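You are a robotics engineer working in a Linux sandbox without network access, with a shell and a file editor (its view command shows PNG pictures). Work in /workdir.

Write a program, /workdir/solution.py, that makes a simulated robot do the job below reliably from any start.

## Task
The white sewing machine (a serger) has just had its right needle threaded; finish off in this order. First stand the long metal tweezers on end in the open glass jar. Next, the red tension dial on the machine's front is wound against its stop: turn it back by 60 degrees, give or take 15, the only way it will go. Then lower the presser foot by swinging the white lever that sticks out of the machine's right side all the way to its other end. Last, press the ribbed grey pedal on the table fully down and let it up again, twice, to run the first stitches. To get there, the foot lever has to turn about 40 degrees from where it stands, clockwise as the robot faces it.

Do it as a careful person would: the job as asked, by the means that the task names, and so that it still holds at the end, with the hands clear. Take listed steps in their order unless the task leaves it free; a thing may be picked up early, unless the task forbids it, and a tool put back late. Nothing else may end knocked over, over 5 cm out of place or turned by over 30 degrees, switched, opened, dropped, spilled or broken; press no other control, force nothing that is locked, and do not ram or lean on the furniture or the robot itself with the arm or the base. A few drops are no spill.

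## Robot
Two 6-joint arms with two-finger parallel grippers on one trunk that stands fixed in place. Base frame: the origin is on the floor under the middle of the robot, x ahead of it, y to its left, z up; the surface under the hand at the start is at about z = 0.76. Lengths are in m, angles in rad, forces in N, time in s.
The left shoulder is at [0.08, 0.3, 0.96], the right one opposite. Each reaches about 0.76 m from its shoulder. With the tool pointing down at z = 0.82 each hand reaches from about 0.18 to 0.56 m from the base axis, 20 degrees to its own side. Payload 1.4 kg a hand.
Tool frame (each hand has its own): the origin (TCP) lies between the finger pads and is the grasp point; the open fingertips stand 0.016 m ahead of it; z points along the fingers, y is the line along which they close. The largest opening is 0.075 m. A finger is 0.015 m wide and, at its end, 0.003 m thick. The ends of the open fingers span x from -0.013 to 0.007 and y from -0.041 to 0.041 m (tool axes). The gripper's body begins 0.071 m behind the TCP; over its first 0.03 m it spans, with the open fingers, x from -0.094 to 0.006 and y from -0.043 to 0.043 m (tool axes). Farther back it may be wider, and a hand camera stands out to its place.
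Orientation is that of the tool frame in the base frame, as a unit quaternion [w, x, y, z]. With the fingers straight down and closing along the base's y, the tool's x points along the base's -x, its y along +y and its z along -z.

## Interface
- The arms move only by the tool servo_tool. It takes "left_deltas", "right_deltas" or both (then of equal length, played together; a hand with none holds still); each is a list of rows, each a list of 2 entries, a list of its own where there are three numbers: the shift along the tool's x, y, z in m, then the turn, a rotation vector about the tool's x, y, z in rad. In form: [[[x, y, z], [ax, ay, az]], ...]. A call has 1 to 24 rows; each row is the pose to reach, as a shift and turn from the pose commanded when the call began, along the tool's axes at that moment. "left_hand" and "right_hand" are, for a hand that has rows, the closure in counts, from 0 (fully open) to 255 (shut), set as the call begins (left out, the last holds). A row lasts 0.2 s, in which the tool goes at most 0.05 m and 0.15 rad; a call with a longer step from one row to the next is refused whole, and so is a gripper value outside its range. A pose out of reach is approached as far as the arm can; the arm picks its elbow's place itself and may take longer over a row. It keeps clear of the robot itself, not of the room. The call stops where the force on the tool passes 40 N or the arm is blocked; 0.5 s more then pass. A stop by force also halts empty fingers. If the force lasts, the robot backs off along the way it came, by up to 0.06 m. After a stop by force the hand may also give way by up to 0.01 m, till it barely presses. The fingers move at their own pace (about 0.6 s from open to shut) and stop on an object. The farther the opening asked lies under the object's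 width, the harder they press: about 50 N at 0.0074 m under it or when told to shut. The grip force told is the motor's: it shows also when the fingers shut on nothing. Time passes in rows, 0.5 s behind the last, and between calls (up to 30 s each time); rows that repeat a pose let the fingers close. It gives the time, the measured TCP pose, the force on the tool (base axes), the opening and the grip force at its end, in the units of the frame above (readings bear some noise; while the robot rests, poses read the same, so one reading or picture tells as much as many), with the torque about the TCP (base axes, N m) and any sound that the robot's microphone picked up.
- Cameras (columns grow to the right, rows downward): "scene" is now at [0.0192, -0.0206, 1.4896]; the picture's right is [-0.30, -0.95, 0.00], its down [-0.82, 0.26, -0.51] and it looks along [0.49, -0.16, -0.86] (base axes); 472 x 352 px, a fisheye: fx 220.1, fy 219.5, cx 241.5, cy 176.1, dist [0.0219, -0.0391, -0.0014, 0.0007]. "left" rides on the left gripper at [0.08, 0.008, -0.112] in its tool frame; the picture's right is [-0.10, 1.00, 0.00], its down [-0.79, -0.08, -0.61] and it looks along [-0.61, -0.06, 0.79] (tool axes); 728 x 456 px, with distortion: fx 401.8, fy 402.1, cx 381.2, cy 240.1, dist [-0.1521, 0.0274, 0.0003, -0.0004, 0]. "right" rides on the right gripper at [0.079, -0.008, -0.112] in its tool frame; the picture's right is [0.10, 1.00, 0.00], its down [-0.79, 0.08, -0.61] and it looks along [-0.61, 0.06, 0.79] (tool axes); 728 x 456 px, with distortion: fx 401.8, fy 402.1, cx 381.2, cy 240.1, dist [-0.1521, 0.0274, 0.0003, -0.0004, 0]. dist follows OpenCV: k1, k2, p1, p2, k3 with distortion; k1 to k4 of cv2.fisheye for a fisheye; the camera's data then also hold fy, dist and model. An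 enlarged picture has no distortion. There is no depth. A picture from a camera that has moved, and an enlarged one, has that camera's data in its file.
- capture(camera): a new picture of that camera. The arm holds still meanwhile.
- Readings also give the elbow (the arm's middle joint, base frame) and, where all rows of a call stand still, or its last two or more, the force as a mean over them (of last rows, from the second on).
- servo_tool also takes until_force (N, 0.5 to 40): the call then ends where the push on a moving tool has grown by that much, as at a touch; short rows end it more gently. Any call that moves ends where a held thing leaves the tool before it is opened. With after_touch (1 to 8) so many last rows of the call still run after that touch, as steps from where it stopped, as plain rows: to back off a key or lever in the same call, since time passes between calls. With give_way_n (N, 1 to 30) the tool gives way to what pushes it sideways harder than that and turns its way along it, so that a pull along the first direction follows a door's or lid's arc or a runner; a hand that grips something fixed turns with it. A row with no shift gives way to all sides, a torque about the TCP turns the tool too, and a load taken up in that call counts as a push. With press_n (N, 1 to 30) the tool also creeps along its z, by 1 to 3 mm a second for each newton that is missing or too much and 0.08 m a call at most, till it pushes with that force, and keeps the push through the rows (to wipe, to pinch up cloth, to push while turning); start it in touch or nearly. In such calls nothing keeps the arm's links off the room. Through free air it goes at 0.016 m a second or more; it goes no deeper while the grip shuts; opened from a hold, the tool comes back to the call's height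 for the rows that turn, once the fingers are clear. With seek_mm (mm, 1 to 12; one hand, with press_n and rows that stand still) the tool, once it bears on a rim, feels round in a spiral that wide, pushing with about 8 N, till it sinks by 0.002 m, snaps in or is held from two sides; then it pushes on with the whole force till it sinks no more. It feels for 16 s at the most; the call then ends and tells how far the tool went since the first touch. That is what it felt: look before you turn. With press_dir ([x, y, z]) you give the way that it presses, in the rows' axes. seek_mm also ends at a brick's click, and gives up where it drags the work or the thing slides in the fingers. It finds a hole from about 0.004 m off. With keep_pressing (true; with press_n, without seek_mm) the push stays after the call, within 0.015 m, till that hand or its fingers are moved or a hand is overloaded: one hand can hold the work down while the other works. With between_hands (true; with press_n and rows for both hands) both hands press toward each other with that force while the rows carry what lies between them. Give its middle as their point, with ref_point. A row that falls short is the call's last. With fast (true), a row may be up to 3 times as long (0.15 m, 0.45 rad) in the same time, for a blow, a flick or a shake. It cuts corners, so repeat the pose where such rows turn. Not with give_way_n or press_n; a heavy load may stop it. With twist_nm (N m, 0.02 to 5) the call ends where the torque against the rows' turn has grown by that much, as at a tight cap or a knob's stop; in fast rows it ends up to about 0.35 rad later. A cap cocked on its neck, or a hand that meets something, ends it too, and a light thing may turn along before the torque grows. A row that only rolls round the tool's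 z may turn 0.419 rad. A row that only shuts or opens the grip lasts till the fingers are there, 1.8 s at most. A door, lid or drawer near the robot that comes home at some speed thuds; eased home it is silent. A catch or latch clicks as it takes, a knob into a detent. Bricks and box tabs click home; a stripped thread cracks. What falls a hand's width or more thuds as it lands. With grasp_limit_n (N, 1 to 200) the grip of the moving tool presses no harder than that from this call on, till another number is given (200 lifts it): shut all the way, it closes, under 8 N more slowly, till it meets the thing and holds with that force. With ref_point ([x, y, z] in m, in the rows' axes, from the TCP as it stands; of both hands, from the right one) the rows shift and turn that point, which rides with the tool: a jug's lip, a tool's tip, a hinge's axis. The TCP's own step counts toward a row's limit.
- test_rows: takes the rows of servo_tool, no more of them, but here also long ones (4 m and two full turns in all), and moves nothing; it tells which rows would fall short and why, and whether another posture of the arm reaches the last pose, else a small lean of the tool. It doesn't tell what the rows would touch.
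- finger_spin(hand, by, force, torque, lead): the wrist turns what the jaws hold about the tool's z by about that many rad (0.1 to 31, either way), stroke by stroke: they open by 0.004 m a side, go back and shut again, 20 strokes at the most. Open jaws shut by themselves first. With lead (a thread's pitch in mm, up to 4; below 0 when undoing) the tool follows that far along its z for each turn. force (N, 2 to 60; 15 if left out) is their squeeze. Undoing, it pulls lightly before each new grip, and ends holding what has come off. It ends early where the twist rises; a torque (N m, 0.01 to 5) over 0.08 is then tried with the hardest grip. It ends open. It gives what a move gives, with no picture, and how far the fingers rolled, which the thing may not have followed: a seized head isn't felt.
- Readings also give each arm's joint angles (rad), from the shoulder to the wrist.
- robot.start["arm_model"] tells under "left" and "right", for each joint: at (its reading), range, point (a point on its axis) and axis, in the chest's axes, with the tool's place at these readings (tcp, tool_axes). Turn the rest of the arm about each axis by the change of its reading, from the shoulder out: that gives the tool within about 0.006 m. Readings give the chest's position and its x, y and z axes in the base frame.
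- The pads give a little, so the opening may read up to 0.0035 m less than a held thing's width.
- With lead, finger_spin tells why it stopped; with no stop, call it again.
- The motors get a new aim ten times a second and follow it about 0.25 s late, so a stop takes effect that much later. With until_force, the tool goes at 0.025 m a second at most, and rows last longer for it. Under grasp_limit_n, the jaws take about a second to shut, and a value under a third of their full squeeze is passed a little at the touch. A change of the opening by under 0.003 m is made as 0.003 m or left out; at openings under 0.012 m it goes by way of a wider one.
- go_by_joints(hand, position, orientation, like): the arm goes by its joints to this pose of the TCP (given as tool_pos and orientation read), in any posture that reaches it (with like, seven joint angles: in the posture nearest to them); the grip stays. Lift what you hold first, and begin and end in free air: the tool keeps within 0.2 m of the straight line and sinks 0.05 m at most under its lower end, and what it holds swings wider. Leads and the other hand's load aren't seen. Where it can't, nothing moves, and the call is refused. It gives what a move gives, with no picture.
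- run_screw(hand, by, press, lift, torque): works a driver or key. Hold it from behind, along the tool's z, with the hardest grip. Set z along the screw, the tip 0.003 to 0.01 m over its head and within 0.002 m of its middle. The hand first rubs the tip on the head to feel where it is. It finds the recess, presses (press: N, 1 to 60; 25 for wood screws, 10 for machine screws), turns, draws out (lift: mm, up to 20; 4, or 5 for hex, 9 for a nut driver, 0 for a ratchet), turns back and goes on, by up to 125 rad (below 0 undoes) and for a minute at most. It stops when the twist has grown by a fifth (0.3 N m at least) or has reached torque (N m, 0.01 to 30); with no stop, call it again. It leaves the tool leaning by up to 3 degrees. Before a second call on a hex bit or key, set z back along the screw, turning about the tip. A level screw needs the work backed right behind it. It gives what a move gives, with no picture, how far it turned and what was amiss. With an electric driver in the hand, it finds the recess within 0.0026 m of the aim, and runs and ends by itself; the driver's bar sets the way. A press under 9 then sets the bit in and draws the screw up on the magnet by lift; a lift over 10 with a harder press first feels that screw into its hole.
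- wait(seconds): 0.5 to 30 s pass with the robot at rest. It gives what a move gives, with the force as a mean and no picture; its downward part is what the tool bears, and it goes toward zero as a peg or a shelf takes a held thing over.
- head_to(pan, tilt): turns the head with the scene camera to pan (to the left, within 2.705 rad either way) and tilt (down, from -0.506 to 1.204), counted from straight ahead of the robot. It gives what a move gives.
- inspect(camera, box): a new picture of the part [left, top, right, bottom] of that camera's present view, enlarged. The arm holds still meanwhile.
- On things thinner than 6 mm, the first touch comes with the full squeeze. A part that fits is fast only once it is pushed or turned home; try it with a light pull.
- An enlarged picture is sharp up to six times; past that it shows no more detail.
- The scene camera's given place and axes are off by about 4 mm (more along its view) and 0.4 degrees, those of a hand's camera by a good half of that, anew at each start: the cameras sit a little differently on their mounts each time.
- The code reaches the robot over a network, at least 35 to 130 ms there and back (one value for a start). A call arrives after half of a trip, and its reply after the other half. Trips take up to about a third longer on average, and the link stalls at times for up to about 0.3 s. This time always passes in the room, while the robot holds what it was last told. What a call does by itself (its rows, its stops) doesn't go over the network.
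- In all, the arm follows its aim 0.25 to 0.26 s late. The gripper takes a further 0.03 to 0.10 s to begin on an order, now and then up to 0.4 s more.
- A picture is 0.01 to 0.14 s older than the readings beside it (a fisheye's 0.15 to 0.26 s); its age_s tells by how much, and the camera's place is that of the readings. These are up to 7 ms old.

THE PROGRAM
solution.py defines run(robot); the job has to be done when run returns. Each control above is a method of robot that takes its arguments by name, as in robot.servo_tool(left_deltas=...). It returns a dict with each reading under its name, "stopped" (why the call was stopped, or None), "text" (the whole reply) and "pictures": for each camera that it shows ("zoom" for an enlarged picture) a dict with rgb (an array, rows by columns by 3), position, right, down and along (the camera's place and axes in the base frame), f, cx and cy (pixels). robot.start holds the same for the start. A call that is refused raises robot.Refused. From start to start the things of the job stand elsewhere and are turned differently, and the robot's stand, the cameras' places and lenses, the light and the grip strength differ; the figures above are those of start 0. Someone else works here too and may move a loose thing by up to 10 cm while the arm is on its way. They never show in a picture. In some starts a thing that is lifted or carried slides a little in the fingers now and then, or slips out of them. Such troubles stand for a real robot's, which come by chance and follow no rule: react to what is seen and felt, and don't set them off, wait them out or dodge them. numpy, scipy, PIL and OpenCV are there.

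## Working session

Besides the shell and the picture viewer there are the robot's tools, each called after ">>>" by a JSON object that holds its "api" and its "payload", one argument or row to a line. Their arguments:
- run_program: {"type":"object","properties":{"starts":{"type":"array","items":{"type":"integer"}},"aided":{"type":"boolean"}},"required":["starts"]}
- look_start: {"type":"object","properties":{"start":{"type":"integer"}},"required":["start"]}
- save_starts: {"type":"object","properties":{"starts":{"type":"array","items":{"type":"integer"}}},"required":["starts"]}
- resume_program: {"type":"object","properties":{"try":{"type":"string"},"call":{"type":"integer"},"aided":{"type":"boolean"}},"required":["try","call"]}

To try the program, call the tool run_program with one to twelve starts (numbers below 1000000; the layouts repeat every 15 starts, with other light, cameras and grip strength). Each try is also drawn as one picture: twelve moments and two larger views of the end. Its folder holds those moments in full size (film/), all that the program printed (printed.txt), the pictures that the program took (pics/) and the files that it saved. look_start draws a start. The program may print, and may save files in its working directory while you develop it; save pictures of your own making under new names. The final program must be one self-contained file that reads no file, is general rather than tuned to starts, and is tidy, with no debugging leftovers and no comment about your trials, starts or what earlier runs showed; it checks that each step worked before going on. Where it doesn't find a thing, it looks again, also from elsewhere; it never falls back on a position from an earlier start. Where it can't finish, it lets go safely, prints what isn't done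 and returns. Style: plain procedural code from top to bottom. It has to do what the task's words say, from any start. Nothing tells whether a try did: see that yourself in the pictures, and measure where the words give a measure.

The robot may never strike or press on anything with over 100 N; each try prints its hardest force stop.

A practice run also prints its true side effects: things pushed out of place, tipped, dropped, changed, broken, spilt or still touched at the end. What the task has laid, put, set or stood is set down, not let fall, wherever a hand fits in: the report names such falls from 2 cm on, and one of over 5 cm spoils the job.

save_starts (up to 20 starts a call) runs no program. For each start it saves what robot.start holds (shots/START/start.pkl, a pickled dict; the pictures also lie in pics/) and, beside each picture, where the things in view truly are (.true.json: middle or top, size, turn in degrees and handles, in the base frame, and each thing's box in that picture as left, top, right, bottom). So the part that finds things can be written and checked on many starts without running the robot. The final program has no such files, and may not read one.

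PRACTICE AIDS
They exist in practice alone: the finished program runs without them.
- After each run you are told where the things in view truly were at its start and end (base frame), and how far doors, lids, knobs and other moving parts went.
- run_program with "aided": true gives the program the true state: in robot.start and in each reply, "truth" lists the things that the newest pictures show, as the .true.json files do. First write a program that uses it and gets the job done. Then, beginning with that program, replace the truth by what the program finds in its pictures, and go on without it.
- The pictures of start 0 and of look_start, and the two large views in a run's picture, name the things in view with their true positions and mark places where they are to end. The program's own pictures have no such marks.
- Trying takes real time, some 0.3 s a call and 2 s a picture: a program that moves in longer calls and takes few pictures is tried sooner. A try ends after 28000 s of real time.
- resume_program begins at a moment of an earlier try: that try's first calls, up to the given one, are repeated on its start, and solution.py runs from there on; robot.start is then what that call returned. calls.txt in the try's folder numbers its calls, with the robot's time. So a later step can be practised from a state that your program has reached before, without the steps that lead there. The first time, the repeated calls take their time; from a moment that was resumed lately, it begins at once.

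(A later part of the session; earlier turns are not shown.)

View /tmp/m1.png

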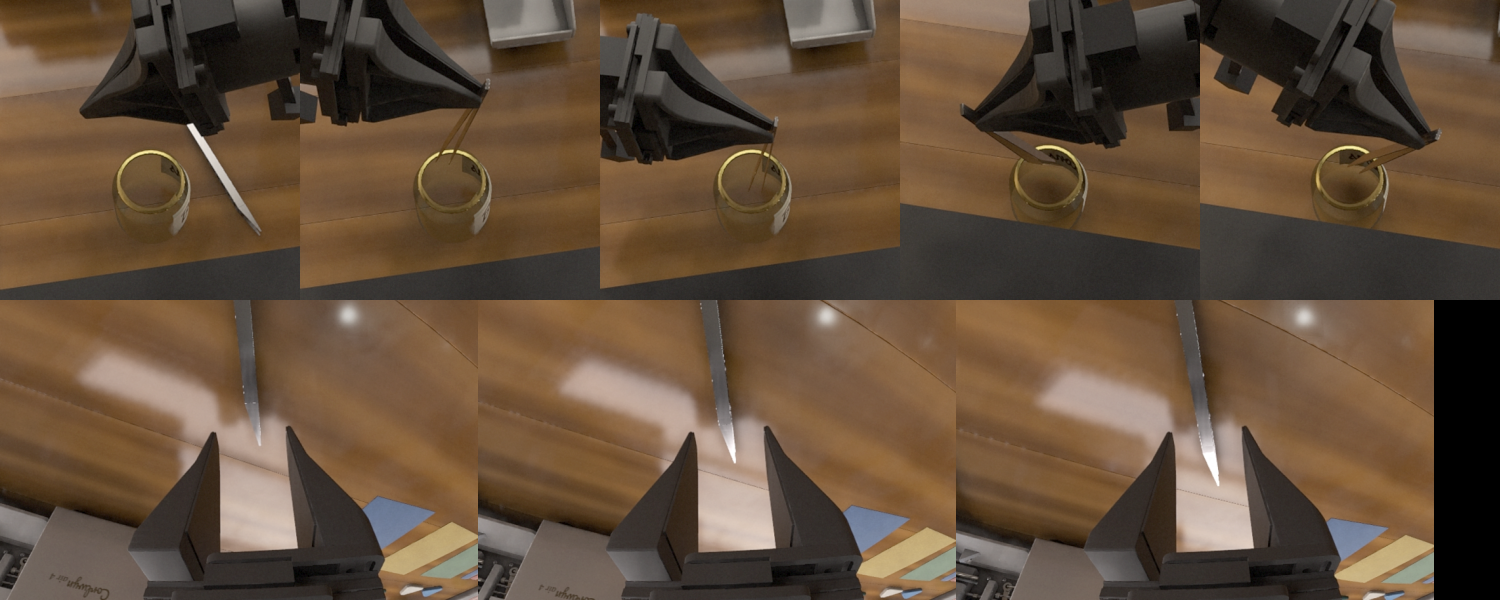

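```bash
cd /workdir && ls dev && wc -l dev/p*_*.py && cat dev/p1_head.py dev/p2_geom.py dev/p3_move.py dev/p4_cam.py
```

```text
build.sh
cal.pkl
calib_dev.py
chk.py
common.py
devutil.py
e0.py
e1.py
e2.py
e3.py
e4.py
e5.py
e6.py
e7.py
e8.py
e9.py
edit.py
layouts.py
lib0.py
mkcal.py
mont.py
off.py
old
p1_head.py
p2_geom.py
p3_move.py
p4_cam.py
p5_plan.py
p6_see.py
p7_find.py
p8_tweezers.py
p9_controls.py
t_cal.py
t_plan.py
t_tw.py
   74 dev/p1_head.py
  145 dev/p2_geom.py
  108 dev/p3_move.py
   94 dev/p4_cam.py
   79 dev/p5_plan.py
  169 dev/p6_see.py
  120 dev/p7_find.py
  140 dev/p8_tweezers.py
  189 dev/p9_controls.py
 1118 total
"""Finish off at the serger: tweezers into the jar, red dial back, foot lever down, pedal twice.

The head camera finds the things; the hand cameras and touch do the fine work, since the arms'
readings are a few millimetres and degrees off.
"""
from itertools import product

import cv2
import numpy as np
from scipy.optimize import least_squares
from scipy.spatial.transform import Rotation

UP = np.array([0.0, 0.0, 1.0])
TABLE = 0.76
HEAD = np.array([0.015, 0.0, 1.49])

# The arms: link lengths, joint ranges and balls (x, y, z, radius in tool axes) that cover a hand.
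SIDE = {"left": 1, "right": -1}
OTHER = {"left": "right", "right": "left"}
ARM_BASE = np.array([0.06, 0.3, 0.96])
SHOULDER, UPPER_ARM, FOREARM, WRIST, FOREARM_BEND = 0.02, 0.264, 0.2523, 0.074, 0.240
WRIST_TO_TCP = np.array([0.044, 0.0, 0.165])
JOINT_LOW = np.array([-2.58, -1.535, 0.42, -1.535, 0.035, -2.059])
JOINT_HIGH = np.array([3.01, 2.059, 3.054, 1.535, 3.106, 2.059])
HOME = np.array([0.0, 0.46, 1.62, 1.06, np.pi / 2, 0.0])     # the posture in which the TCP's reading is truest
RAISED = np.array([0.0, -0.6, 1.3, 0.6, np.pi / 2, 0.0])
FINGER_BALLS = np.array([[0, 0, 0.005, 0.012], [-0.012, 0, -0.022, 0.02]])
HAND_BALLS = np.array([
    [-0.02, 0, -0.05, 0.028], [-0.076, 0.018, -0.064, 0.02], [-0.076, -0.018, -0.064, 0.02],
    [-0.044, 0.02, -0.08, 0.033], [-0.044, -0.02, -0.08, 0.033], [-0.044, 0, -0.125, 0.035],
    [-0.044, 0, -0.165, 0.04], [0.035, 0, -0.122, 0.012], [0.087, 0, -0.121, 0.018]])
TOOL_BALLS = np.vstack([FINGER_BALLS, HAND_BALLS])
FINGERTIP = 0.016
BEAM = ([-0.085, -0.43, 0.785], [0.162, 0.43, 0.862])
ROBOT_BOXES = [BEAM, ([-0.12, -0.05, 0.0], [-0.02, 0.05, 1.6]),                      # the head's mast
               ([0.02, 0.26, 0.86], [0.1, 0.34, 0.92]), ([0.02, -0.34, 0.86], [0.1, -0.26, 0.92])]    # the arms' feet

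# The serger in its own axes: from the red dial's face, x into the machine, y to the left, z up.
DIAL_HEIGHT, DIAL_TURN = 0.266, np.radians(60)
DIAL_RADIUS, DIAL_LENGTH = 0.0088, 0.014
DIAL_MIDDLES = np.array([[DIAL_LENGTH / 2, -0.0263 * k, 0.0] for k in range(4)])
DIAL_COLOURS = [(1, 6, 150), (60, 24, 90), (21, 7, 160), (111, 12, 105)]    # hue, its spread, least saturation
LEVER_PIVOT = np.array([0.079, -0.113, -0.102])
LEVER_UP, LEVER_DOWN = np.radians(36), np.radians(-8)      # above the level
LEVER_OUT, LEVER_TOP = 0.047, 0.015                        # the thumb plate, along and over the lever's line
MACHINE_BOXES = [
    ([0.0, -0.11, -0.27], [0.35, 0.19, 0.06]),          # body
    ([0.05, -0.135, -0.27], [0.35, 0.0, -0.045]),       # knobs and handwheel on its side
    ([-0.09, 0.045, -0.27], [0.02, 0.19, -0.15]),       # bed
    ([-0.18, -0.115, -0.27], [0.02, -0.025, -0.215]),   # open front cover
    ([-0.07, -0.115, -0.27], [0.02, 0.05, -0.21]),
    ([-0.08, -0.48, -0.27], [0.35, -0.1, -0.235]),      # board and cords
    ([-0.2, -0.46, -0.27], [-0.1, -0.365, -0.24]),      # socket
    ([-0.17, -0.432, -0.27], [-0.1, -0.394, -0.203]),   # plug
    ([0.04, -0.48, -0.27], [0.35, -0.36, -0.12]),       # thread cones
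    ([-1.5, -1.0, -1.0], [1.0, -0.48, 1.0])]            # window side

TWEEZERS_LENGTH, GRIP_FROM_END = 0.15, 0.022
JAR_RADIUS, JAR_HEIGHT, JAR_FLOOR = 0.036, 0.098, 0.007
RING_RADIUS, RING_HEIGHT = 0.0285, 0.081      # the golden ring round the jar's neck

PEDAL_SLOPE, PEDAL_HEIGHT, RIB_PITCH = np.radians(12), 0.043, 0.0107

# How far an arm may truly be from its readings: six joint zeros, then its base's shift and tilt.
ERROR_SPREAD = np.r_[np.radians([0.4, 0.8, 0.8, 4, 3, 3]), 0.03, 0.02, 0.02, np.radians([0.3, 0.3, 0.3])]
NO_ERROR = np.zeros(12)
SIGHTINGS = 7
HINT, SURE = 0.3, 0.55    # match scores at which a thing may be there, and is

now = {}      # the newest readings
world = {}    # what has been found so far
arms = {}     # for each hand: its camera's mount, its sightings of the dials and the error fitted to them


# ---------------------------------------------------------------- geometry

def unit(v):
    return np.asarray(v, float) / np.linalg.norm(v)


def turn(vector):
    return Rotation.from_rotvec(vector).as_matrix()


def turn_about(axis, angles):
    return turn(np.multiply.outer(angles, np.eye(3)[axis]))


def turn_between(axes_from, axes_to):
    return Rotation.from_matrix(axes_from.T @ axes_to).as_rotvec()


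def level(angle):
    return np.array([np.cos(angle), np.sin(angle), 0.0])


def at_machine(point):
    return world["dial"] + np.asarray(point) @ world["axes"].T


def arm_places(hand, q, error=None):
    """Shoulder, elbow, wrist, wrist motor, TCP and tool axes for one or many sets of joint readings."""
    s = SIDE[hand]
    error = arms[hand]["error"] if error is None else error
    q = np.moveaxis(q + error[:6], -1, 0)
    yaw = turn(error[9:]) @ turn_about(2, -s * q[0])
    shoulder = ARM_BASE * [1, s, 1] + error[6:9] + SHOULDER * yaw[..., 0]
    elbow = shoulder + UPPER_ARM * (yaw @ turn_about(1, q[1]))[..., 2]
    wrist = elbow + FOREARM * (yaw @ turn_about(1, q[1] + q[2] - FOREARM_BEND))[..., 2]
    pitched = yaw @ turn_about(1, q[1] + q[2] + q[3])
    knuckle = wrist + WRIST * pitched[..., 2]
    axes = pitched @ turn_about(0, -s * (q[4] - np.pi / 2)) @ turn_about(2, -s * q[5])
    return shoulder, elbow, wrist, knuckle - 0.055 * pitched[..., 0], knuckle + axes @ WRIST_TO_TCP, axes


def joints_for(hand, tcp, axes):
    """Joint readings that give this pose; for a pose out of reach they lie outside their ranges."""
    s = SIDE[hand]
    error = arms[hand]["error"]
    knuckle = turn(-error[9:]) @ (tcp - axes @ WRIST_TO_TCP - ARM_BASE * [1, s, 1] - error[6:9])
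    yaw = np.arctan2(knuckle[1], knuckle[0])
    local = turn_about(2, -yaw) @ turn(-error[9:]) @ axes
    pitch = np.arctan2(local[0, 2], local[2, 2]) % (2 * np.pi)
    out = np.hypot(knuckle[0], knuckle[1]) - SHOULDER - WRIST * np.sin(pitch)
    high = knuckle[2] - WRIST * np.cos(pitch)
    elbow = np.arccos(np.clip((out ** 2 + high ** 2 - UPPER_ARM ** 2 - FOREARM ** 2) / (2 * UPPER_ARM * FOREARM), -1, 1))
    lean = np.arctan2(out, high) - np.arctan2(FOREARM * np.sin(elbow), UPPER_ARM + FOREARM * np.cos(elbow))
    swing = np.pi / 2 + s * np.arcsin(np.clip(local[1, 2], -1, 1))
    roll = -s * np.arctan2(local[1, 0], local[1, 1])
    return np.array([-s * yaw, lean, elbow + FOREARM_BEND, pitch - lean - elbow - FOREARM_BEND, swing, roll]) - error[:6]


def joint_room(q):
    return min(np.min(q - JOINT_LOW), np.min(JOINT_HIGH - q))


def arm_balls(hand, q, tool_balls):
    """Middles and radii of balls that cover the arm; the tool's balls come first."""
    shoulder, elbow, wrist, motor, tcp, axes = arm_places(hand, np.atleast_2d(q))
    tool = tcp[:, None] + np.einsum("nij,kj->nki", axes, tool_balls[:, :3])
    steps = np.linspace(0, 1, 6)[None, :, None]
    forearm = wrist[:, None] + steps * (elbow - wrist)[:, None]
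    upper_arm = elbow[:, None] + steps[:, 1:] * (shoulder - elbow)[:, None]
    radii = np.r_[tool_balls[:, 3], 0.04, 0.045, [0.035] * 4, 0.05, [0.033] * 4, 0.05]
    return np.concatenate([tool, motor[:, None], forearm, upper_arm], axis=1), radii


def box_distance(points, low, high):
    outside = np.maximum(np.array(low) - points, points - np.array(high))
    return np.linalg.norm(np.maximum(outside, 0), axis=-1) + np.minimum(outside.max(axis=-1), 0)


def fixed_room(points):
    """How far points are from the serger, the things round it and the pedal."""
    local = (points - world["dial"]) @ world["axes"]
    room = [box_distance(local, low, high) for low, high in MACHINE_BOXES]
    if "pedal" in world:
        local = (points - world["pedal"][0]) @ world["pedal"][1]
        room.append(box_distance(local, [-0.07, -0.047, -0.06], [0.07, 0.047, 0.003]))
    return np.min(room, axis=0)


def clearance(hand, q, tool_balls):
    """The least room between the arm at these joint angles and all that is known to be about."""
    balls, radii = arm_balls(hand, q, tool_balls)
    count = len(tool_balls)
    room = [balls[..., 2] - TABLE, fixed_room(balls)]
    if "jar" in world:
        top = world["jar"][2] + (0.05 if world.get("jar filled") else 0.0)
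        aside = np.linalg.norm(balls[..., :2] - world["jar"][:2], axis=-1) - JAR_RADIUS
        aside -= 0.02 * bool(world.get("jar filled"))
        room.append(box_distance(np.stack([aside, balls[..., 2]], axis=-1), [-1, 0], [0, top]))
    least = (np.min(room, axis=0) - radii).min()
    for low, high in ROBOT_BOXES:
        least = min(least, (box_distance(balls[:, :-2], low, high) - radii[:-2]).min())
    own = np.linalg.norm(balls[:, :count, None] - balls[:, None, count + 4:], axis=-1)
    least = min(least, (own - radii[:count, None] - radii[count + 4:]).min())
    others, other_radii = arm_balls(OTHER[hand], joints(OTHER[hand]), TOOL_BALLS)
    between = np.linalg.norm(balls[:, :, None] - others[0], axis=-1) - radii[:, None] - other_radii
    return min(least, between.min())


def pose_room(hand, poses, tool_balls=HAND_BALLS):
    """How comfortable a series of poses is: above 0 it can be done, from 1 on with ease."""
    qs = np.array([joints_for(hand, *one) for one in poses])
    if joint_room(qs) < 0.04:
        return -1.0
    return min((joint_room(qs) - 0.04) / 0.2, (clearance(hand, qs, tool_balls) - 0.008) / 0.025, 1.0)


def joint_line(q_from, q_to):
    return np.linspace(q_from, q_to, int(np.abs(q_to - q_from).max() / 0.02) + 2)


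def free_way(hand, q_from, q_to, tool_balls):
    """Joint angles along a way through free air, by one stop-over if need be; None if there is none.

    The way stays above the height of the jar, which someone may have moved.
    """
    def margins(q):
        balls, radii = arm_balls(hand, q, tool_balls)
        return np.array([clearance(hand, q, tool_balls), (balls[..., 2] - radii).min() - TABLE - JAR_HEIGHT])

    need = np.minimum(0.025, np.minimum(margins(q_from), margins(q_to)) - 0.004)
    direct = joint_line(q_from, q_to)
    if np.all(margins(direct) >= need):
        return direct
    chance = np.random.default_rng(0)
    stops = (q_from + chance.random((900, 1)) * (q_to - q_from)
             + chance.normal(size=(900, 6)) * chance.random((900, 1)) * 0.8)
    lengths = np.linalg.norm(stops - q_from, axis=1) + np.linalg.norm(stops - q_to, axis=1)
    for stop in stops[np.argsort(lengths)]:
        if joint_room(stop) > 0.1 and np.all(margins(stop) >= need):
            way = np.vstack([joint_line(q_from, stop), joint_line(stop, q_to)[1:]])
            if np.all(margins(way) >= need):
                return way
    return None


# ---------------------------------------------------------------- moving

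def call(control, **arguments):
    reply = control(**arguments)
    now.update(reply)
    return reply


def joints(hand):
    return np.delete(np.array(now[hand + "_joint angles"], float), 2)


def pose(hand):
    return arm_places(hand, joints(hand))[4:]


def force(hand):
    return np.array(now[hand + "_ft_force"])


def play(robot, hand, way, **options):
    """One call along these joint readings, as steps from the first of them."""
    tcps, axes = arm_places(hand, np.array(way), NO_ERROR)[4:]
    rows = [[(axes[0].T @ (tcp - tcps[0])).tolist(), turn_between(axes[0], turned).tolist()]
            for tcp, turned in zip(tcps[1:], axes[1:])]
    return call(robot.servo_tool, **{hand + "_deltas": rows}, **options)


def trace(robot, hand, poses, **options):
    """One call from where the hand is through these poses."""
    return play(robot, hand, [joints(hand)] + [joints_for(hand, *one) for one in poses], **options)


def move(robot, hand, tcp, axes, step=0.02, **options):
    here, turned = pose(hand)
    spin = turn_between(turned, axes)
    count = int(np.clip(np.ceil(max(np.linalg.norm(tcp - here) / step, np.linalg.norm(spin) / 0.1)), 1, 24))
    parts = np.arange(1, count + 1) / count
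    return trace(robot, hand, [(here + (tcp - here) * part, turned @ turn(spin * part)) for part in parts], **options)


def settle(robot, hand, tcp, axes, within=0.002, step=0.02):
    """Go straight to a pose, adding what is missing until the sticking joints are there or the hand bears on something."""
    for _ in range(8):
        here, turned = pose(hand)
        if np.linalg.norm(tcp - here) < within and np.linalg.norm(turn_between(turned, axes)) < 10 * within + 0.01:
            return
        if move(robot, hand, tcp, axes, step)["stopped"] and np.linalg.norm(tcp - pose(hand)[0]) > 0.02:
            raise RuntimeError(f"the {hand} arm was stopped: {now['stopped']}")
        if np.linalg.norm(force(hand)) > 20:
            return


def set_opening(robot, hand, opening, **options):
    closure = int(round(255 * (1 - opening / 0.075)))
    return play(robot, hand, [joints(hand)] * 5, **{hand + "_hand": closure}, **options)


def follow(robot, hand, way):
    """Go along a finely stepped way of joint readings, in rows as long as the arm takes them."""
    tcps, axes = arm_places(hand, way, NO_ERROR)[4:]
    kept = [0]
    for k in range(2, len(way)):
        if np.linalg.norm(tcps[k] - tcps[kept[-1]]) > 0.045 or np.linalg.norm(turn_between(axes[kept[-1]], axes[k])) > 0.14:
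            kept.append(k - 1)
    kept.append(len(way) - 1)
    for first in range(0, len(kept) - 1, 24):
        if play(robot, hand, way[kept[first:first + 25]])["stopped"]:
            raise RuntimeError(f"the {hand} arm was stopped: {now['stopped']}")


def travel(robot, hand, q_to, load=(), within=0.01):
    """Go through free air to these joint readings; `load` holds balls that cover what the hand carries."""
    way = free_way(hand, joints(hand), q_to, np.vstack([TOOL_BALLS, *load]))
    if way is None:
        raise RuntimeError(f"no free way for the {hand} arm")
    follow(robot, hand, way)
    settle(robot, hand, *arm_places(hand, q_to)[4:], within=within)


def rest(robot, hand):
    if np.abs(joints(hand) - RAISED).max() > 0.15:
        travel(robot, hand, RAISED, within=0.03)


def push_home(robot, hand, course, least, lead=9):
    """Push along a course (poses a millimetre apart) to a stop that lies past its pose number `least`.

    The soft arm pushes the harder the farther its aim is ahead, so the aim goes on until the hand no
    longer follows. The push is taken off again at the end. Gives the number of the pose reached.
    """
    places = np.array([tcp for tcp, _ in course])
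    aim = joints(hand)
    reached = [0]
    while len(reached) < 40 and reached[-1] < len(course) - 1:
        goal = joints_for(hand, *course[min(reached[-1] + lead, len(course) - 1)])
        way = np.linspace(aim, aim + goal - joints(hand), 4)
        if play(robot, hand, way)["stopped"]:
            return reached[-1]
        aim = way[-1]
        reached.append(int(np.argmin(np.linalg.norm(places - pose(hand)[0], axis=1))))
        log('push',reached[-1],(pose(hand)[0]-places[reached[-1]])*1000,np.degrees(turn_between(course[reached[-1]][1],pose(hand)[1])).round(1),force(hand),extra(now))
        if np.linalg.norm(force(hand)) > 32 or (len(reached) > 3 and least <= reached[-1] <= reached[-3] + 1):
            break
    play(robot, hand, np.linspace(aim, joints(hand), 3 + len(reached) // 2))
    return max(reached)


# ---------------------------------------------------------------- cameras

def camera_axes(picture):
    return np.array([picture["right"], picture["down"], picture["along"]], float)


def project(picture, points):
    """Pixels at which points of the base frame show in a picture."""
    x, y, z = np.moveaxis((np.asarray(points, float) - picture["position"]) @ camera_axes(picture).T, -1, 0)
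    if picture.get("model") == "fisheye":
        aside = np.hypot(x, y) + 1e-12
        angle = np.arctan2(aside, z)
        scale = angle * np.polyval([*picture["dist"][::-1], 1], angle ** 2) / aside
    else:
        scale = 1 / np.maximum(z, 1e-3)
        if picture.get("model") == "radial":
            scale = scale * np.polyval([picture["dist"][1], picture["dist"][0], 1], (x * x + y * y) * scale ** 2)
    return np.stack([picture["cx"] + picture["f"] * x * scale,
                     picture["cy"] + picture.get("fy", picture["f"]) * y * scale], axis=-1)


def head_view(robot, point):
    """Turn the head to a point and take the wide picture."""
    x, y, z = point - HEAD
    call(robot.head_to, pan=float(np.arctan2(y, x)), tilt=float(min(1.2, np.arctan2(-z, np.hypot(x, y)))))
    call(robot.wait, seconds=0.5)
    return call(robot.capture, camera="scene")["pictures"]["scene"]


def enlarged(robot, camera, wide, point, reach):
    """An enlarged picture that shows about `reach` metres to each side of a point."""
    height, width = wide["rgb"].shape[:2]
    half = min(wide["f"] * reach / np.linalg.norm(point - wide["position"]), height / 2 - 1)
    u, v = np.clip(project(wide, point), half, [width - half - 1, height - half - 1])
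    box = [int(round(edge)) for edge in (u - half, v - half, u + half, v + half)]
    return call(robot.inspect, camera=camera, box=box)["pictures"]["zoom"]


def head_look(robot, point, reach):
    return enlarged(robot, "scene", head_view(robot, point), point, reach)


def hand_view(robot, hand):
    """The hand camera's picture, with the place and axes that the camera truly has."""
    call(robot.wait, seconds=0.5)
    return on_hand(hand, call(robot.capture, camera=hand)["pictures"][hand])


def on_hand(hand, picture):
    tcp, axes = pose(hand)
    place, turned = arms[hand]["camera"]
    right, down, along = turned @ axes.T
    return dict(picture, position=tcp + axes @ place, right=right, down=down, along=along)


def hand_look(robot, hand, point, reach):
    return on_hand(hand, enlarged(robot, hand, hand_view(robot, hand), point, reach))


def rays(picture, pixels):
    """The directions in which an enlarged picture's pixels look, in the base frame."""
    ways = np.c_[(pixels - [picture["cx"], picture["cy"]]) / picture["f"], np.ones(len(pixels))] @ camera_axes(picture)
    return ways / np.linalg.norm(ways, axis=1, keepdims=True)


def at_height(eye, ways, height):
    return eye + ways * (height - eye[2]) / ways[..., 2:]


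def view_choices(hand, point, toward, near, far):
    """Joint readings with which the hand's camera sees a point past the fingers, about from the side `toward`."""
    chance = np.random.default_rng(0)
    place, turned = arms[hand]["camera"]
    sight = unit(turned.T @ [0, -0.29, 1])
    choices = []
    for _ in range(700):
        back = unit(toward + chance.uniform(-0.45, 0.45, 3))
        axes = turn(back * chance.uniform(0, 2 * np.pi)) @ Rotation.align_vectors([-back], [sight])[0].as_matrix()
        q = joints_for(hand, point + back * chance.uniform(near, far) - axes @ place, axes)
        if joint_room(q) > 0.15 and clearance(hand, q, TOOL_BALLS) > 0.055:
            choices.append(q)
    return np.array(choices).reshape(-1, 6)


def look_from_above(robot, hand, point, reach, near_to):
    """A hand camera's picture of a place on the table, from a posture near to given joint readings, or None."""
    choices = view_choices(hand, point, UP, 0.27, 0.33)
    for q in sorted(choices, key=lambda q: np.linalg.norm(q - near_to))[:5]:
        if free_way(hand, joints(hand), q, TOOL_BALLS) is not None:
            travel(robot, hand, q)
            return hand_look(robot, hand, point, reach)
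    return None
```

```bash
cd /workdir && cat dev/p5_plan.py dev/p6_see.py dev/p7_find.py
```

```text
# ---------------------------------------------------------------- planning the tweezers' way

def pick_poses(middle, to_tips, grip):
    """The poses for taking the tweezers, and their free end and its direction in the tool's axes.

    The poses are high above, just above, down on the table, and drawn out from under the robot's beam.
    A grip tells which end is taken (1 for the joined one), to which side of the tool's x the tweezers
    then run, and how far the fingers lean.
    """
    end, facing, tilt = grip
    along = to_tips * end
    z = -UP * np.cos(tilt) + along * np.sin(tilt)
    x = facing * (along * np.cos(tilt) + UP * np.sin(tilt))
    axes = np.column_stack([x, np.cross(z, x), z])
    tcp = middle - along * (TWEEZERS_LENGTH / 2 - GRIP_FROM_END) - z * (FINGERTIP - 0.004)
    tcp[2] = TABLE + FINGERTIP * np.cos(tilt) + 0.003 * np.sin(tilt)
    tip = np.r_[middle[:2], TABLE + 0.004] + along * TWEEZERS_LENGTH / 2
    backs = np.arange(0, TWEEZERS_LENGTH, 0.005)
    under_beam = box_distance(tip + UP * 0.06 - np.outer(backs, along), *BEAM) < 0.012
    out = tcp - along * backs[under_beam].max(initial=0)
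    places = [out + UP * 0.125, tcp + UP * 0.024, tcp, out + UP * 0.014]
    return [(place, axes) for place in places], (axes.T @ (tip - tcp), axes.T @ along)


def place_poses(held, heading, lean, aside):
    """Poses that have the held tweezers' free end beside the jar, over it, in its mouth and on its floor."""
    tip, along = held
    down = -UP * np.cos(lean) - level(heading) * np.sin(lean)
    ahead = level(heading) * np.cos(lean) - UP * np.sin(lean)
    fingers = unit(UP - along * along[2])
    axes = np.column_stack([down, ahead, np.cross(down, ahead)]) @ np.array([along, fingers, np.cross(along, fingers)])
    over = world["jar"] + UP * 0.035
    floor = world["jar"] - UP * 0.03 + down * (JAR_HEIGHT - JAR_FLOOR - 0.03) / np.cos(lean)
    places = [over + aside * unit(np.cross(UP, over - HEAD)), over, world["jar"] - UP * 0.02, floor]
    return [(place - axes @ tip, axes) for place in places]


def in_head_view(hand, hand_pose, points):
    """The share of these points that the head camera sees past the arm."""
    balls, radii = arm_balls(hand, joints_for(hand, *hand_pose), TOOL_BALLS)
    reach = np.linalg.norm(points - HEAD, axis=1, keepdims=True)
    ahead = ((points - HEAD) / reach) @ (balls[0] - HEAD).T
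    hidden = (np.sum((balls[0] - HEAD) ** 2, axis=1) - ahead ** 2 < (radii + 0.004) ** 2) & (ahead > 0) & (ahead < reach)
    return 1 - hidden.any(axis=1).mean()


def plan_place(hand, held):
    """The best way to stand the held tweezers in the jar, with both in the head's view: its worth and manner."""
    rim = world["jar"] + RING_RADIUS * np.array([level(angle) for angle in np.arange(12) * np.pi / 6])
    best = (-1.0, None)
    for manner in product(np.radians(np.arange(0, 360, 15)), np.radians([10, 20]), (-0.07, 0.07)):
        poses = place_poses(held, *manner)
        room = pose_room(hand, poses)
        if room > 0:
            tcp, axes = poses[1]
            shaft = tcp + (held[0] - np.outer(np.linspace(0, 0.09, 7), held[1])) @ axes.T
            view = min(in_head_view(hand, one, points) for one in poses[:2] for points in (rim, shaft))
            view *= min(1.0, abs(axes[:, 1] @ unit(HEAD - tcp)) / 0.4)
            view *= 0.7 ** sum(np.cos(manner[0] - heading) > 0.8 for heading in world["blind headings"])
            best = max(best, (np.sqrt(room) * view ** 2 * (1 - 0.3 * manner[1]), manner), key=lambda choice: choice[0])
    return best


def plan_pick(middle, to_tips, hands):
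    """The hand and the grip with which the tweezers can best be taken and stood in the jar, tips down if possible."""
    choices = []
    for hand in hands:
        for grip in [(end, facing, tilt) for end in (1, -1) for facing, tilt in ((1, -0.08), (1, 0.05), (1, 0.25), (-1, 0), (-1, 0.35))]:
            poses, held = pick_poses(middle, to_tips, grip)
            room = pose_room(hand, poses)
            worth = min(room, plan_place(hand, held)[0]) if room > 0 else -1
            if worth > 0:
                choices.append((worth * (1 + 0.3 * grip[0]), hand, grip))
    if not choices:
        raise RuntimeError("the tweezers can't be brought to the jar from where they lie")
    log([(round(float(c[0]),2),*c[1:]) for c in sorted(choices,reverse=True)[:4]])
    return max(choices)[1:]




# ---------------------------------------------------------------- seeing

def colour_spots(picture, hue, spread, saturation):
    """Middle and radius, in pixels, of each roundish spot of a colour."""
    hsv = cv2.cvtColor(cv2.GaussianBlur(picture["rgb"], (0, 0), 1.2), cv2.COLOR_RGB2HSV).astype(int)
    mask = (abs((hsv[..., 0] - hue + 90) % 180 - 90) <= spread) & (hsv[..., 1] > saturation) & (hsv[..., 2] > 5)
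    mask = cv2.morphologyEx(mask.astype(np.uint8), cv2.MORPH_OPEN, np.ones((5, 5)))
    spots = []
    for outline in cv2.findContours(mask, cv2.RETR_EXTERNAL, cv2.CHAIN_APPROX_NONE)[0]:
        hull = cv2.moments(cv2.convexHull(outline))
        radius = np.sqrt(hull["m00"] / np.pi)
        if radius > max(3, 0.6 * cv2.minEnclosingCircle(outline)[1]):
            spots.append([hull["m10"] / hull["m00"], hull["m01"] / hull["m00"], radius])
    return np.array(spots).reshape(-1, 3)


def see_dials(picture):
    """Pixels of the middles of the red, green, yellow and blue dial, or None if they aren't all in view."""
    reds, greens, yellows, blues = (colour_spots(picture, *colour) for colour in DIAL_COLOURS)
    best = (0.35, None)
    for red in reds:
        for blue in blues:
            pitch = np.linalg.norm(blue[:2] - red[:2]) / 3
            row = [red]
            for spots, share in ((greens, 1 / 3), (yellows, 2 / 3)):
                gaps = np.linalg.norm(spots - (red + share * (blue - red)), axis=1)
                row += [spots[np.argmin(gaps)]] if len(spots) else []
            row = np.array(row + [blue])
            if len(row) == 4 and np.all((row[:, 2] > 0.25 * pitch) & (row[:, 2] < 0.55 * pitch)):
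                misfit = np.abs(row - np.linspace(red, blue, 4)).max() / pitch
                best = min(best, (misfit, row[:, :2]), key=lambda choice: choice[0])
    return best[1]


def flat_view(picture, middle, axes, reach, step):
    """A picture laid on the plane of the first two axes: its colours, where they are known, and their places."""
    steps = np.arange(-round(reach / step), round(reach / step) + 1) * step
    places = middle + steps[None, :, None] * axes[:, 0] + steps[:, None, None] * axes[:, 1]
    pixels = project(picture, places).astype(np.float32)
    known = np.all((pixels > 1) & (pixels < np.array(picture["rgb"].shape[1::-1]) - 2), axis=-1)
    known &= (places - picture["position"]) @ picture["along"] > 0.5 * np.linalg.norm(places - picture["position"], axis=-1)
    colours = cv2.remap(picture["rgb"], pixels, None, cv2.INTER_LINEAR, borderMode=cv2.BORDER_REPLICATE)
    return colours.astype(np.float32), known, places


def best_match(evidence, pattern, angles, allowed=None):
    """Slide and turn a pattern over a map: the best score, its row and column, and the angle."""
    middle = (pattern.shape[0] - 1) / 2

    def match(angle):
        turned = cv2.warpAffine(pattern, cv2.getRotationMatrix2D((middle, middle), -np.degrees(angle), 1), pattern.shape)
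        scores = cv2.filter2D(evidence.astype(np.float32), -1, turned, borderType=cv2.BORDER_CONSTANT)
        _, score, _, (column, row) = cv2.minMaxLoc(scores if allowed is None else scores * allowed)
        return score, (row, column), angle

    angle = max(map(match, angles))[2]
    return max(map(match, angle + np.radians([-1, -0.5, 0, 0.5, 1])))


def pattern_grid(reach, step):
    steps = np.arange(-round(reach / step), round(reach / step) + 1) * step
    return np.meshgrid(steps, steps)


def share(mask):
    return (mask / mask.sum()).astype(np.float32)


def tweezers_pattern(step, flat, ends):
    """Tweezers with their tips toward +x: on edge they are a narrow V of lines, on the flat a pointed strip."""
    x, y = pattern_grid(0.09, step)
    if flat:
        outside = abs(y) - np.clip(0.13 * (0.08 - x), 0.0015, 0.004)
        metal, beside = outside < -0.0005, (outside > 0.003) & (outside < 0.008)
    else:
        outside = abs(y) - np.clip(0.0006 + 0.042 * (x + 0.06), 0.0006, None)
        metal, beside = np.exp(-(outside / 0.001) ** 2), (abs(outside) > 0.0025) & (outside < 0.008)
    pattern = 0
    for end in ends:
        inward = TWEEZERS_LENGTH / 2 + end * x
        part = (inward > 0) & (inward < 0.025 + 0.025 * len(ends))
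        pattern += 0.8 * share(metal * part) - 1.3 * share(beside * part)
        pattern += 0.2 * share(metal * part * (inward < 0.012)) - 0.3 * share(metal * (inward < 0) * (inward > -0.012))
    return pattern / len(ends)


def see_tweezers(picture, point, reach, ends=(1, -1), angles=np.radians(np.arange(0, 360, 2))):
    """The tweezers lying on the free table near a point: score, middle and the way to the tips.

    `ends` tells which of them to go by: 1 is the joined end, -1 that of the tips.
    """
    step = 0.0008
    matches = []
    for flat, height, width in ((False, 0.007, 7), (True, 0.004, 19)):
        colours, known, places = flat_view(picture, np.r_[point[:2], TABLE + height], np.eye(3), reach, step)
        blue = cv2.GaussianBlur(np.log(colours[..., 2] + 12), (0, 0), 0.7)
        bright = cv2.morphologyEx(blue, cv2.MORPH_TOPHAT, cv2.getStructuringElement(cv2.MORPH_ELLIPSE, (width, width)))
        evidence = (np.clip((bright - np.median(bright[known])) / (0.5 if flat else 0.25), 0, 1) - 0.2) * known
        in_sight = at_height(picture["position"], places - picture["position"], TABLE + 0.04)
        free = np.minimum(fixed_room(places), fixed_room(in_sight)) > 0.015
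        score, place, angle = best_match(evidence, tweezers_pattern(step, flat, ends), angles, free)
        matches.append((score * (0.8 if flat else 1.0), places[place], level(angle)))
    return max(matches, key=lambda match: match[0])


def see_strip(picture, empty, start, axes, span, leeway, angles):
    """A narrow strip that the `empty` view didn't show, running out from about `start` in the plane of two axes.

    Gives the score, the point that it runs out from and its direction.
    """
    step = 0.001
    (new, known, places), (old, _, _) = (flat_view(one, start, axes, span[1] + leeway, step) for one in (picture, empty))
    change = cv2.GaussianBlur(np.log(new + 8) - np.log(old + 8), (0, 0), 1.0)
    size = np.linalg.norm(change - np.median(change[known], axis=0), axis=-1)
    evidence = np.clip(size / (2.5 * np.median(size[known])) - 1, 0, 1) * known
    x, y = pattern_grid(span[1], step)
    part = (x > span[0]) & (x < span[1])
    pattern = share(part * np.exp(-(y / 0.003) ** 2)) - share(part & (abs(abs(y) - 0.013) < 0.003))
    score, place, angle = best_match(evidence, pattern, angles, np.linalg.norm(places - start, axis=-1) < leeway)
    log('strip',round(score,2))
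    return score, places[place], axes[:, :2] @ level(angle)[:2]


def see_jar(picture, point, reach):
    """The jar near a point, told by its golden ring: score and the middle of its mouth."""
    step = 0.0008
    colours, known, places = flat_view(picture, np.r_[point[:2], TABLE + RING_HEIGHT], np.eye(3), reach, step)
    red, green, blue = np.moveaxis(cv2.GaussianBlur(colours, (0, 0), 1.0), -1, 0)
    gold = (1.5 * green - 0.5 * red - blue) / (cv2.blur(green, (31, 31)) + 15)
    lines = cv2.morphologyEx(gold, cv2.MORPH_TOPHAT, cv2.getStructuringElement(cv2.MORPH_ELLIPSE, (13, 13)))
    off_ring = abs(np.hypot(*pattern_grid(0.04, step)) - RING_RADIUS)
    pattern = share(off_ring < 0.0012) - share((off_ring > 0.004) & (off_ring < 0.009))
    score, place, _ = best_match(np.clip(lines / 0.3, 0, 1) * known, pattern, [0.0])
    return score, np.r_[places[place][:2], TABLE + JAR_HEIGHT]


def see_pedal(picture, point, reach):
    """The pedal's nine dark ribs near a point: score, their middle and the axes of the raised pedal."""
    step = 0.001
    slope = turn_about(1, -PEDAL_SLOPE)
    colours, known, places = flat_view(picture, np.r_[point[:2], TABLE + PEDAL_HEIGHT], world["axes"] @ slope, reach, step)
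    grey = cv2.GaussianBlur(np.log(colours.mean(axis=-1) + 8), (0, 0), 0.8)
    grooves = cv2.morphologyEx(grey, cv2.MORPH_BLACKHAT, np.ones((9, 9)))
    x, y = pattern_grid(0.075, step)
    ribs = (abs(x) < 4.5 * RIB_PITCH) & (abs(y) < 0.033) & (np.cos(2 * np.pi * x / RIB_PITCH) > 0.5)
    between = (abs(x) < 0.056) & (abs(y) < 0.04) & ~cv2.dilate(ribs.astype(np.uint8), np.ones((5, 5))).astype(bool)
    score, place, angle = best_match(np.clip(grooves / 0.25, 0, 1) * known, share(ribs) - share(between),
                                     np.radians(np.arange(-40, 41, 2)))
    middle = at_height(picture["position"], places[place] - picture["position"], TABLE + PEDAL_HEIGHT)
    return score, middle, world["axes"] @ turn_about(2, angle) @ slope


def see_pointer(picture):
    """The angle of the dark mark on the red dial, clockwise from upright as one faces it, or None."""
    step = 0.0002
    colours, known, _ = flat_view(picture, world["dial"], world["axes"] @ [[0, 0], [0, -1], [1, 0]], 0.016, step)
    red, green, blue = np.moveaxis(np.log(cv2.GaussianBlur(colours, (0, 0), 1.0) + 5), -1, 0)
    reddish = (cv2.GaussianBlur(red - 2 * green + blue, (0, 0), 2) > 0.25) & (red > green) & known
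    outlines = cv2.findContours(reddish.astype(np.uint8), cv2.RETR_EXTERNAL, cv2.CHAIN_APPROX_NONE)[0]
    if not outlines:
        return None
    knob = cv2.fillConvexPoly(np.zeros_like(red), cv2.convexHull(max(outlines, key=cv2.contourArea)), 1)
    marks = cv2.morphologyEx(red, cv2.MORPH_BLACKHAT, np.ones((11, 11))) * cv2.erode(knob, np.ones((7, 7)))
    x, y = pattern_grid(0.004, step)
    pattern = share((abs(x) < 0.0024) & (abs(y) < 0.0004)) - share((abs(x) < 0.0024) & (abs(abs(y) - 0.0012) < 0.0005))
    score, _, angle = best_match(marks, pattern, np.radians(np.arange(-88, 89, 1.0)))
    return angle if score > 0.2 else None


# ---------------------------------------------------------------- finding

def raise_arms(robot):
    """Note how the hand cameras are mounted, and raise both arms out of the head camera's way."""
    now.update(robot.start)
    world.clear()
    world.update({"head error": np.zeros(3), "blind headings": [], "presses": 0})
    for hand in SIDE:
        arms[hand] = {"error": NO_ERROR, "sightings": []}
        tcp, axes = pose(hand)
        picture = robot.start["pictures"][hand]
        arms[hand]["camera"] = (axes.T @ (picture["position"] - tcp), camera_axes(picture) @ axes)
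        lifted = joints(hand)
        lifted[1] = RAISED[1]
        follow(robot, hand, np.vstack([joint_line(joints(hand), lifted), joint_line(lifted, RAISED)[1:]]))


def find_machine(robot):
    """Find the row of four dials, which gives the serger's place and axes."""
    first_pan = robot.start["head pan, tilt"][0]
    for distance in (0.62, 0.45, 0.8):
        for pan in first_pan + np.array([0.2, -0.2, 0.6, -0.6, 1.0, -1.0, 1.4, -1.4]):
            point = level(pan) * distance + UP * (TABLE + DIAL_HEIGHT)
            for reach in (0.22, 0.12):
                picture = head_look(robot, point, reach)
                pixels = see_dials(picture)
                if pixels is None:
                    break
                dials = at_height(picture["position"], rays(picture, pixels), TABLE + DIAL_HEIGHT)
                point = dials.mean(axis=0)
            else:
                row = np.polyfit(DIAL_MIDDLES[:, 1], dials, 1)[0]
                world["axes"] = turn_about(2, np.arctan2(-row[0], row[1]))
                world["dial"] = world["dial by head"] = point - world["axes"] @ DIAL_MIDDLES.mean(axis=0)
                return
    raise RuntimeError("the serger's dials aren't to be seen")


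def sight_dials(robot, hand):
    """Look at the dials with a hand's camera, and fit the arm's error to all its sightings so far."""
    arm = arms[hand]
    picture = hand_look(robot, hand, at_machine(DIAL_MIDDLES.mean(axis=0)), 0.1)
    pixels = see_dials(picture)
    if pixels is None:
        return
    arm["sightings"].append((joints(hand), rays(picture, pixels) @ pose(hand)[1]))
    qs, ways = (np.array(column) for column in zip(*arm["sightings"]))
    home = arm_places(hand, HOME, NO_ERROR)[4]

    def misfit(guess):
        error, shift = guess[:12], np.r_[guess[12:], 0.0]
        tcps, axes = arm_places(hand, qs, error)[4:]
        dials = world["dial by head"] + shift + DIAL_MIDDLES @ world["axes"].T
        aside = np.cross((dials - tcps[:, None]) @ axes - arm["camera"][0], ways)
        common = aside.mean(axis=1, keepdims=True)
        return np.r_[common.ravel() / 0.002, (aside - common).ravel() / 0.0003, error / ERROR_SPREAD,
                     shift / 0.005, (arm_places(hand, HOME, error)[4] - home) / 0.002]

    fit = least_squares(misfit, np.zeros(14), loss="soft_l1", x_scale=0.01).x
    arm["error"] = fit[:12]
    world["dial"] = world["dial by head"] + np.r_[fit[12:], 0.0]


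def ready(robot, hand):
    """Put the other arm away, and learn this one's error by looking at the dials from very different postures."""
    rest(robot, OTHER[hand])
    if len(arms[hand]["sightings"]) >= SIGHTINGS:
        return
    set_opening(robot, hand, 0.075)
    toward = world["axes"] @ unit([-1, 0, 0.35])
    choices = view_choices(hand, at_machine(DIAL_MIDDLES.mean(axis=0)), toward, 0.24, 0.5)
    visited = [joints(hand)]
    for _ in range(min(2 * SIGHTINGS, len(choices))):
        q = choices[np.argmax(np.linalg.norm(choices[:, None] - visited, axis=-1).min(axis=1))]
        visited.append(q)
        if free_way(hand, joints(hand), q, TOOL_BALLS) is not None:
            travel(robot, hand, q, within=0.025)
            sight_dials(robot, hand)
        if len(arms[hand]["sightings"]) >= SIGHTINGS:
            return
    raise RuntimeError(f"the {hand} hand's camera doesn't see the dials")


def table_places(spacing):
    """Places all over the table in front of the serger."""
    across = np.arange(-0.33, 0.3, spacing)
    return [at_machine([x, y, -DIAL_HEIGHT]) for x in np.arange(-0.38, -0.1, spacing) for y in across]


def find(robot, name, see):
    """Look for a thing on the table: with the head, then with the hands. Gives what `see` tells of it."""
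    places = ([world["last " + name]] if "last " + name in world else []) + table_places(0.2)
    hints = []
    for place in places:
        score, place, *more = see(head_look(robot, place, 0.18), place, 0.2)
        if score > HINT:
            score, place, *more = see(head_look(robot, place, 0.12), place, 0.13)
            log('find',name,round(score,2),place)
            hints.append((score, place))
        if score > SURE:
            world["last " + name] = place
            return place, *more
    if "taken" in world:
        raise RuntimeError(f"the {name} can't be seen past the hand")
    for place in [place for _, place in sorted(hints, key=lambda hint: -hint[0])] + table_places(0.13):
        hand = "left" if place[1] > 0 else "right"
        ready(robot, hand)
        set_opening(robot, hand, 0.075)
        for _ in range(2):
            picture = look_from_above(robot, hand, place, 0.15, joints(hand))
            score, place, *more = see(picture, place, 0.2) if picture else (0, place)
            log('hand find',name,round(score,2),place)
            if score > SURE:
                world["last " + name] = place
                return place, *more
            if score < HINT:
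                break
    raise RuntimeError(f"the {name} can't be found")
```

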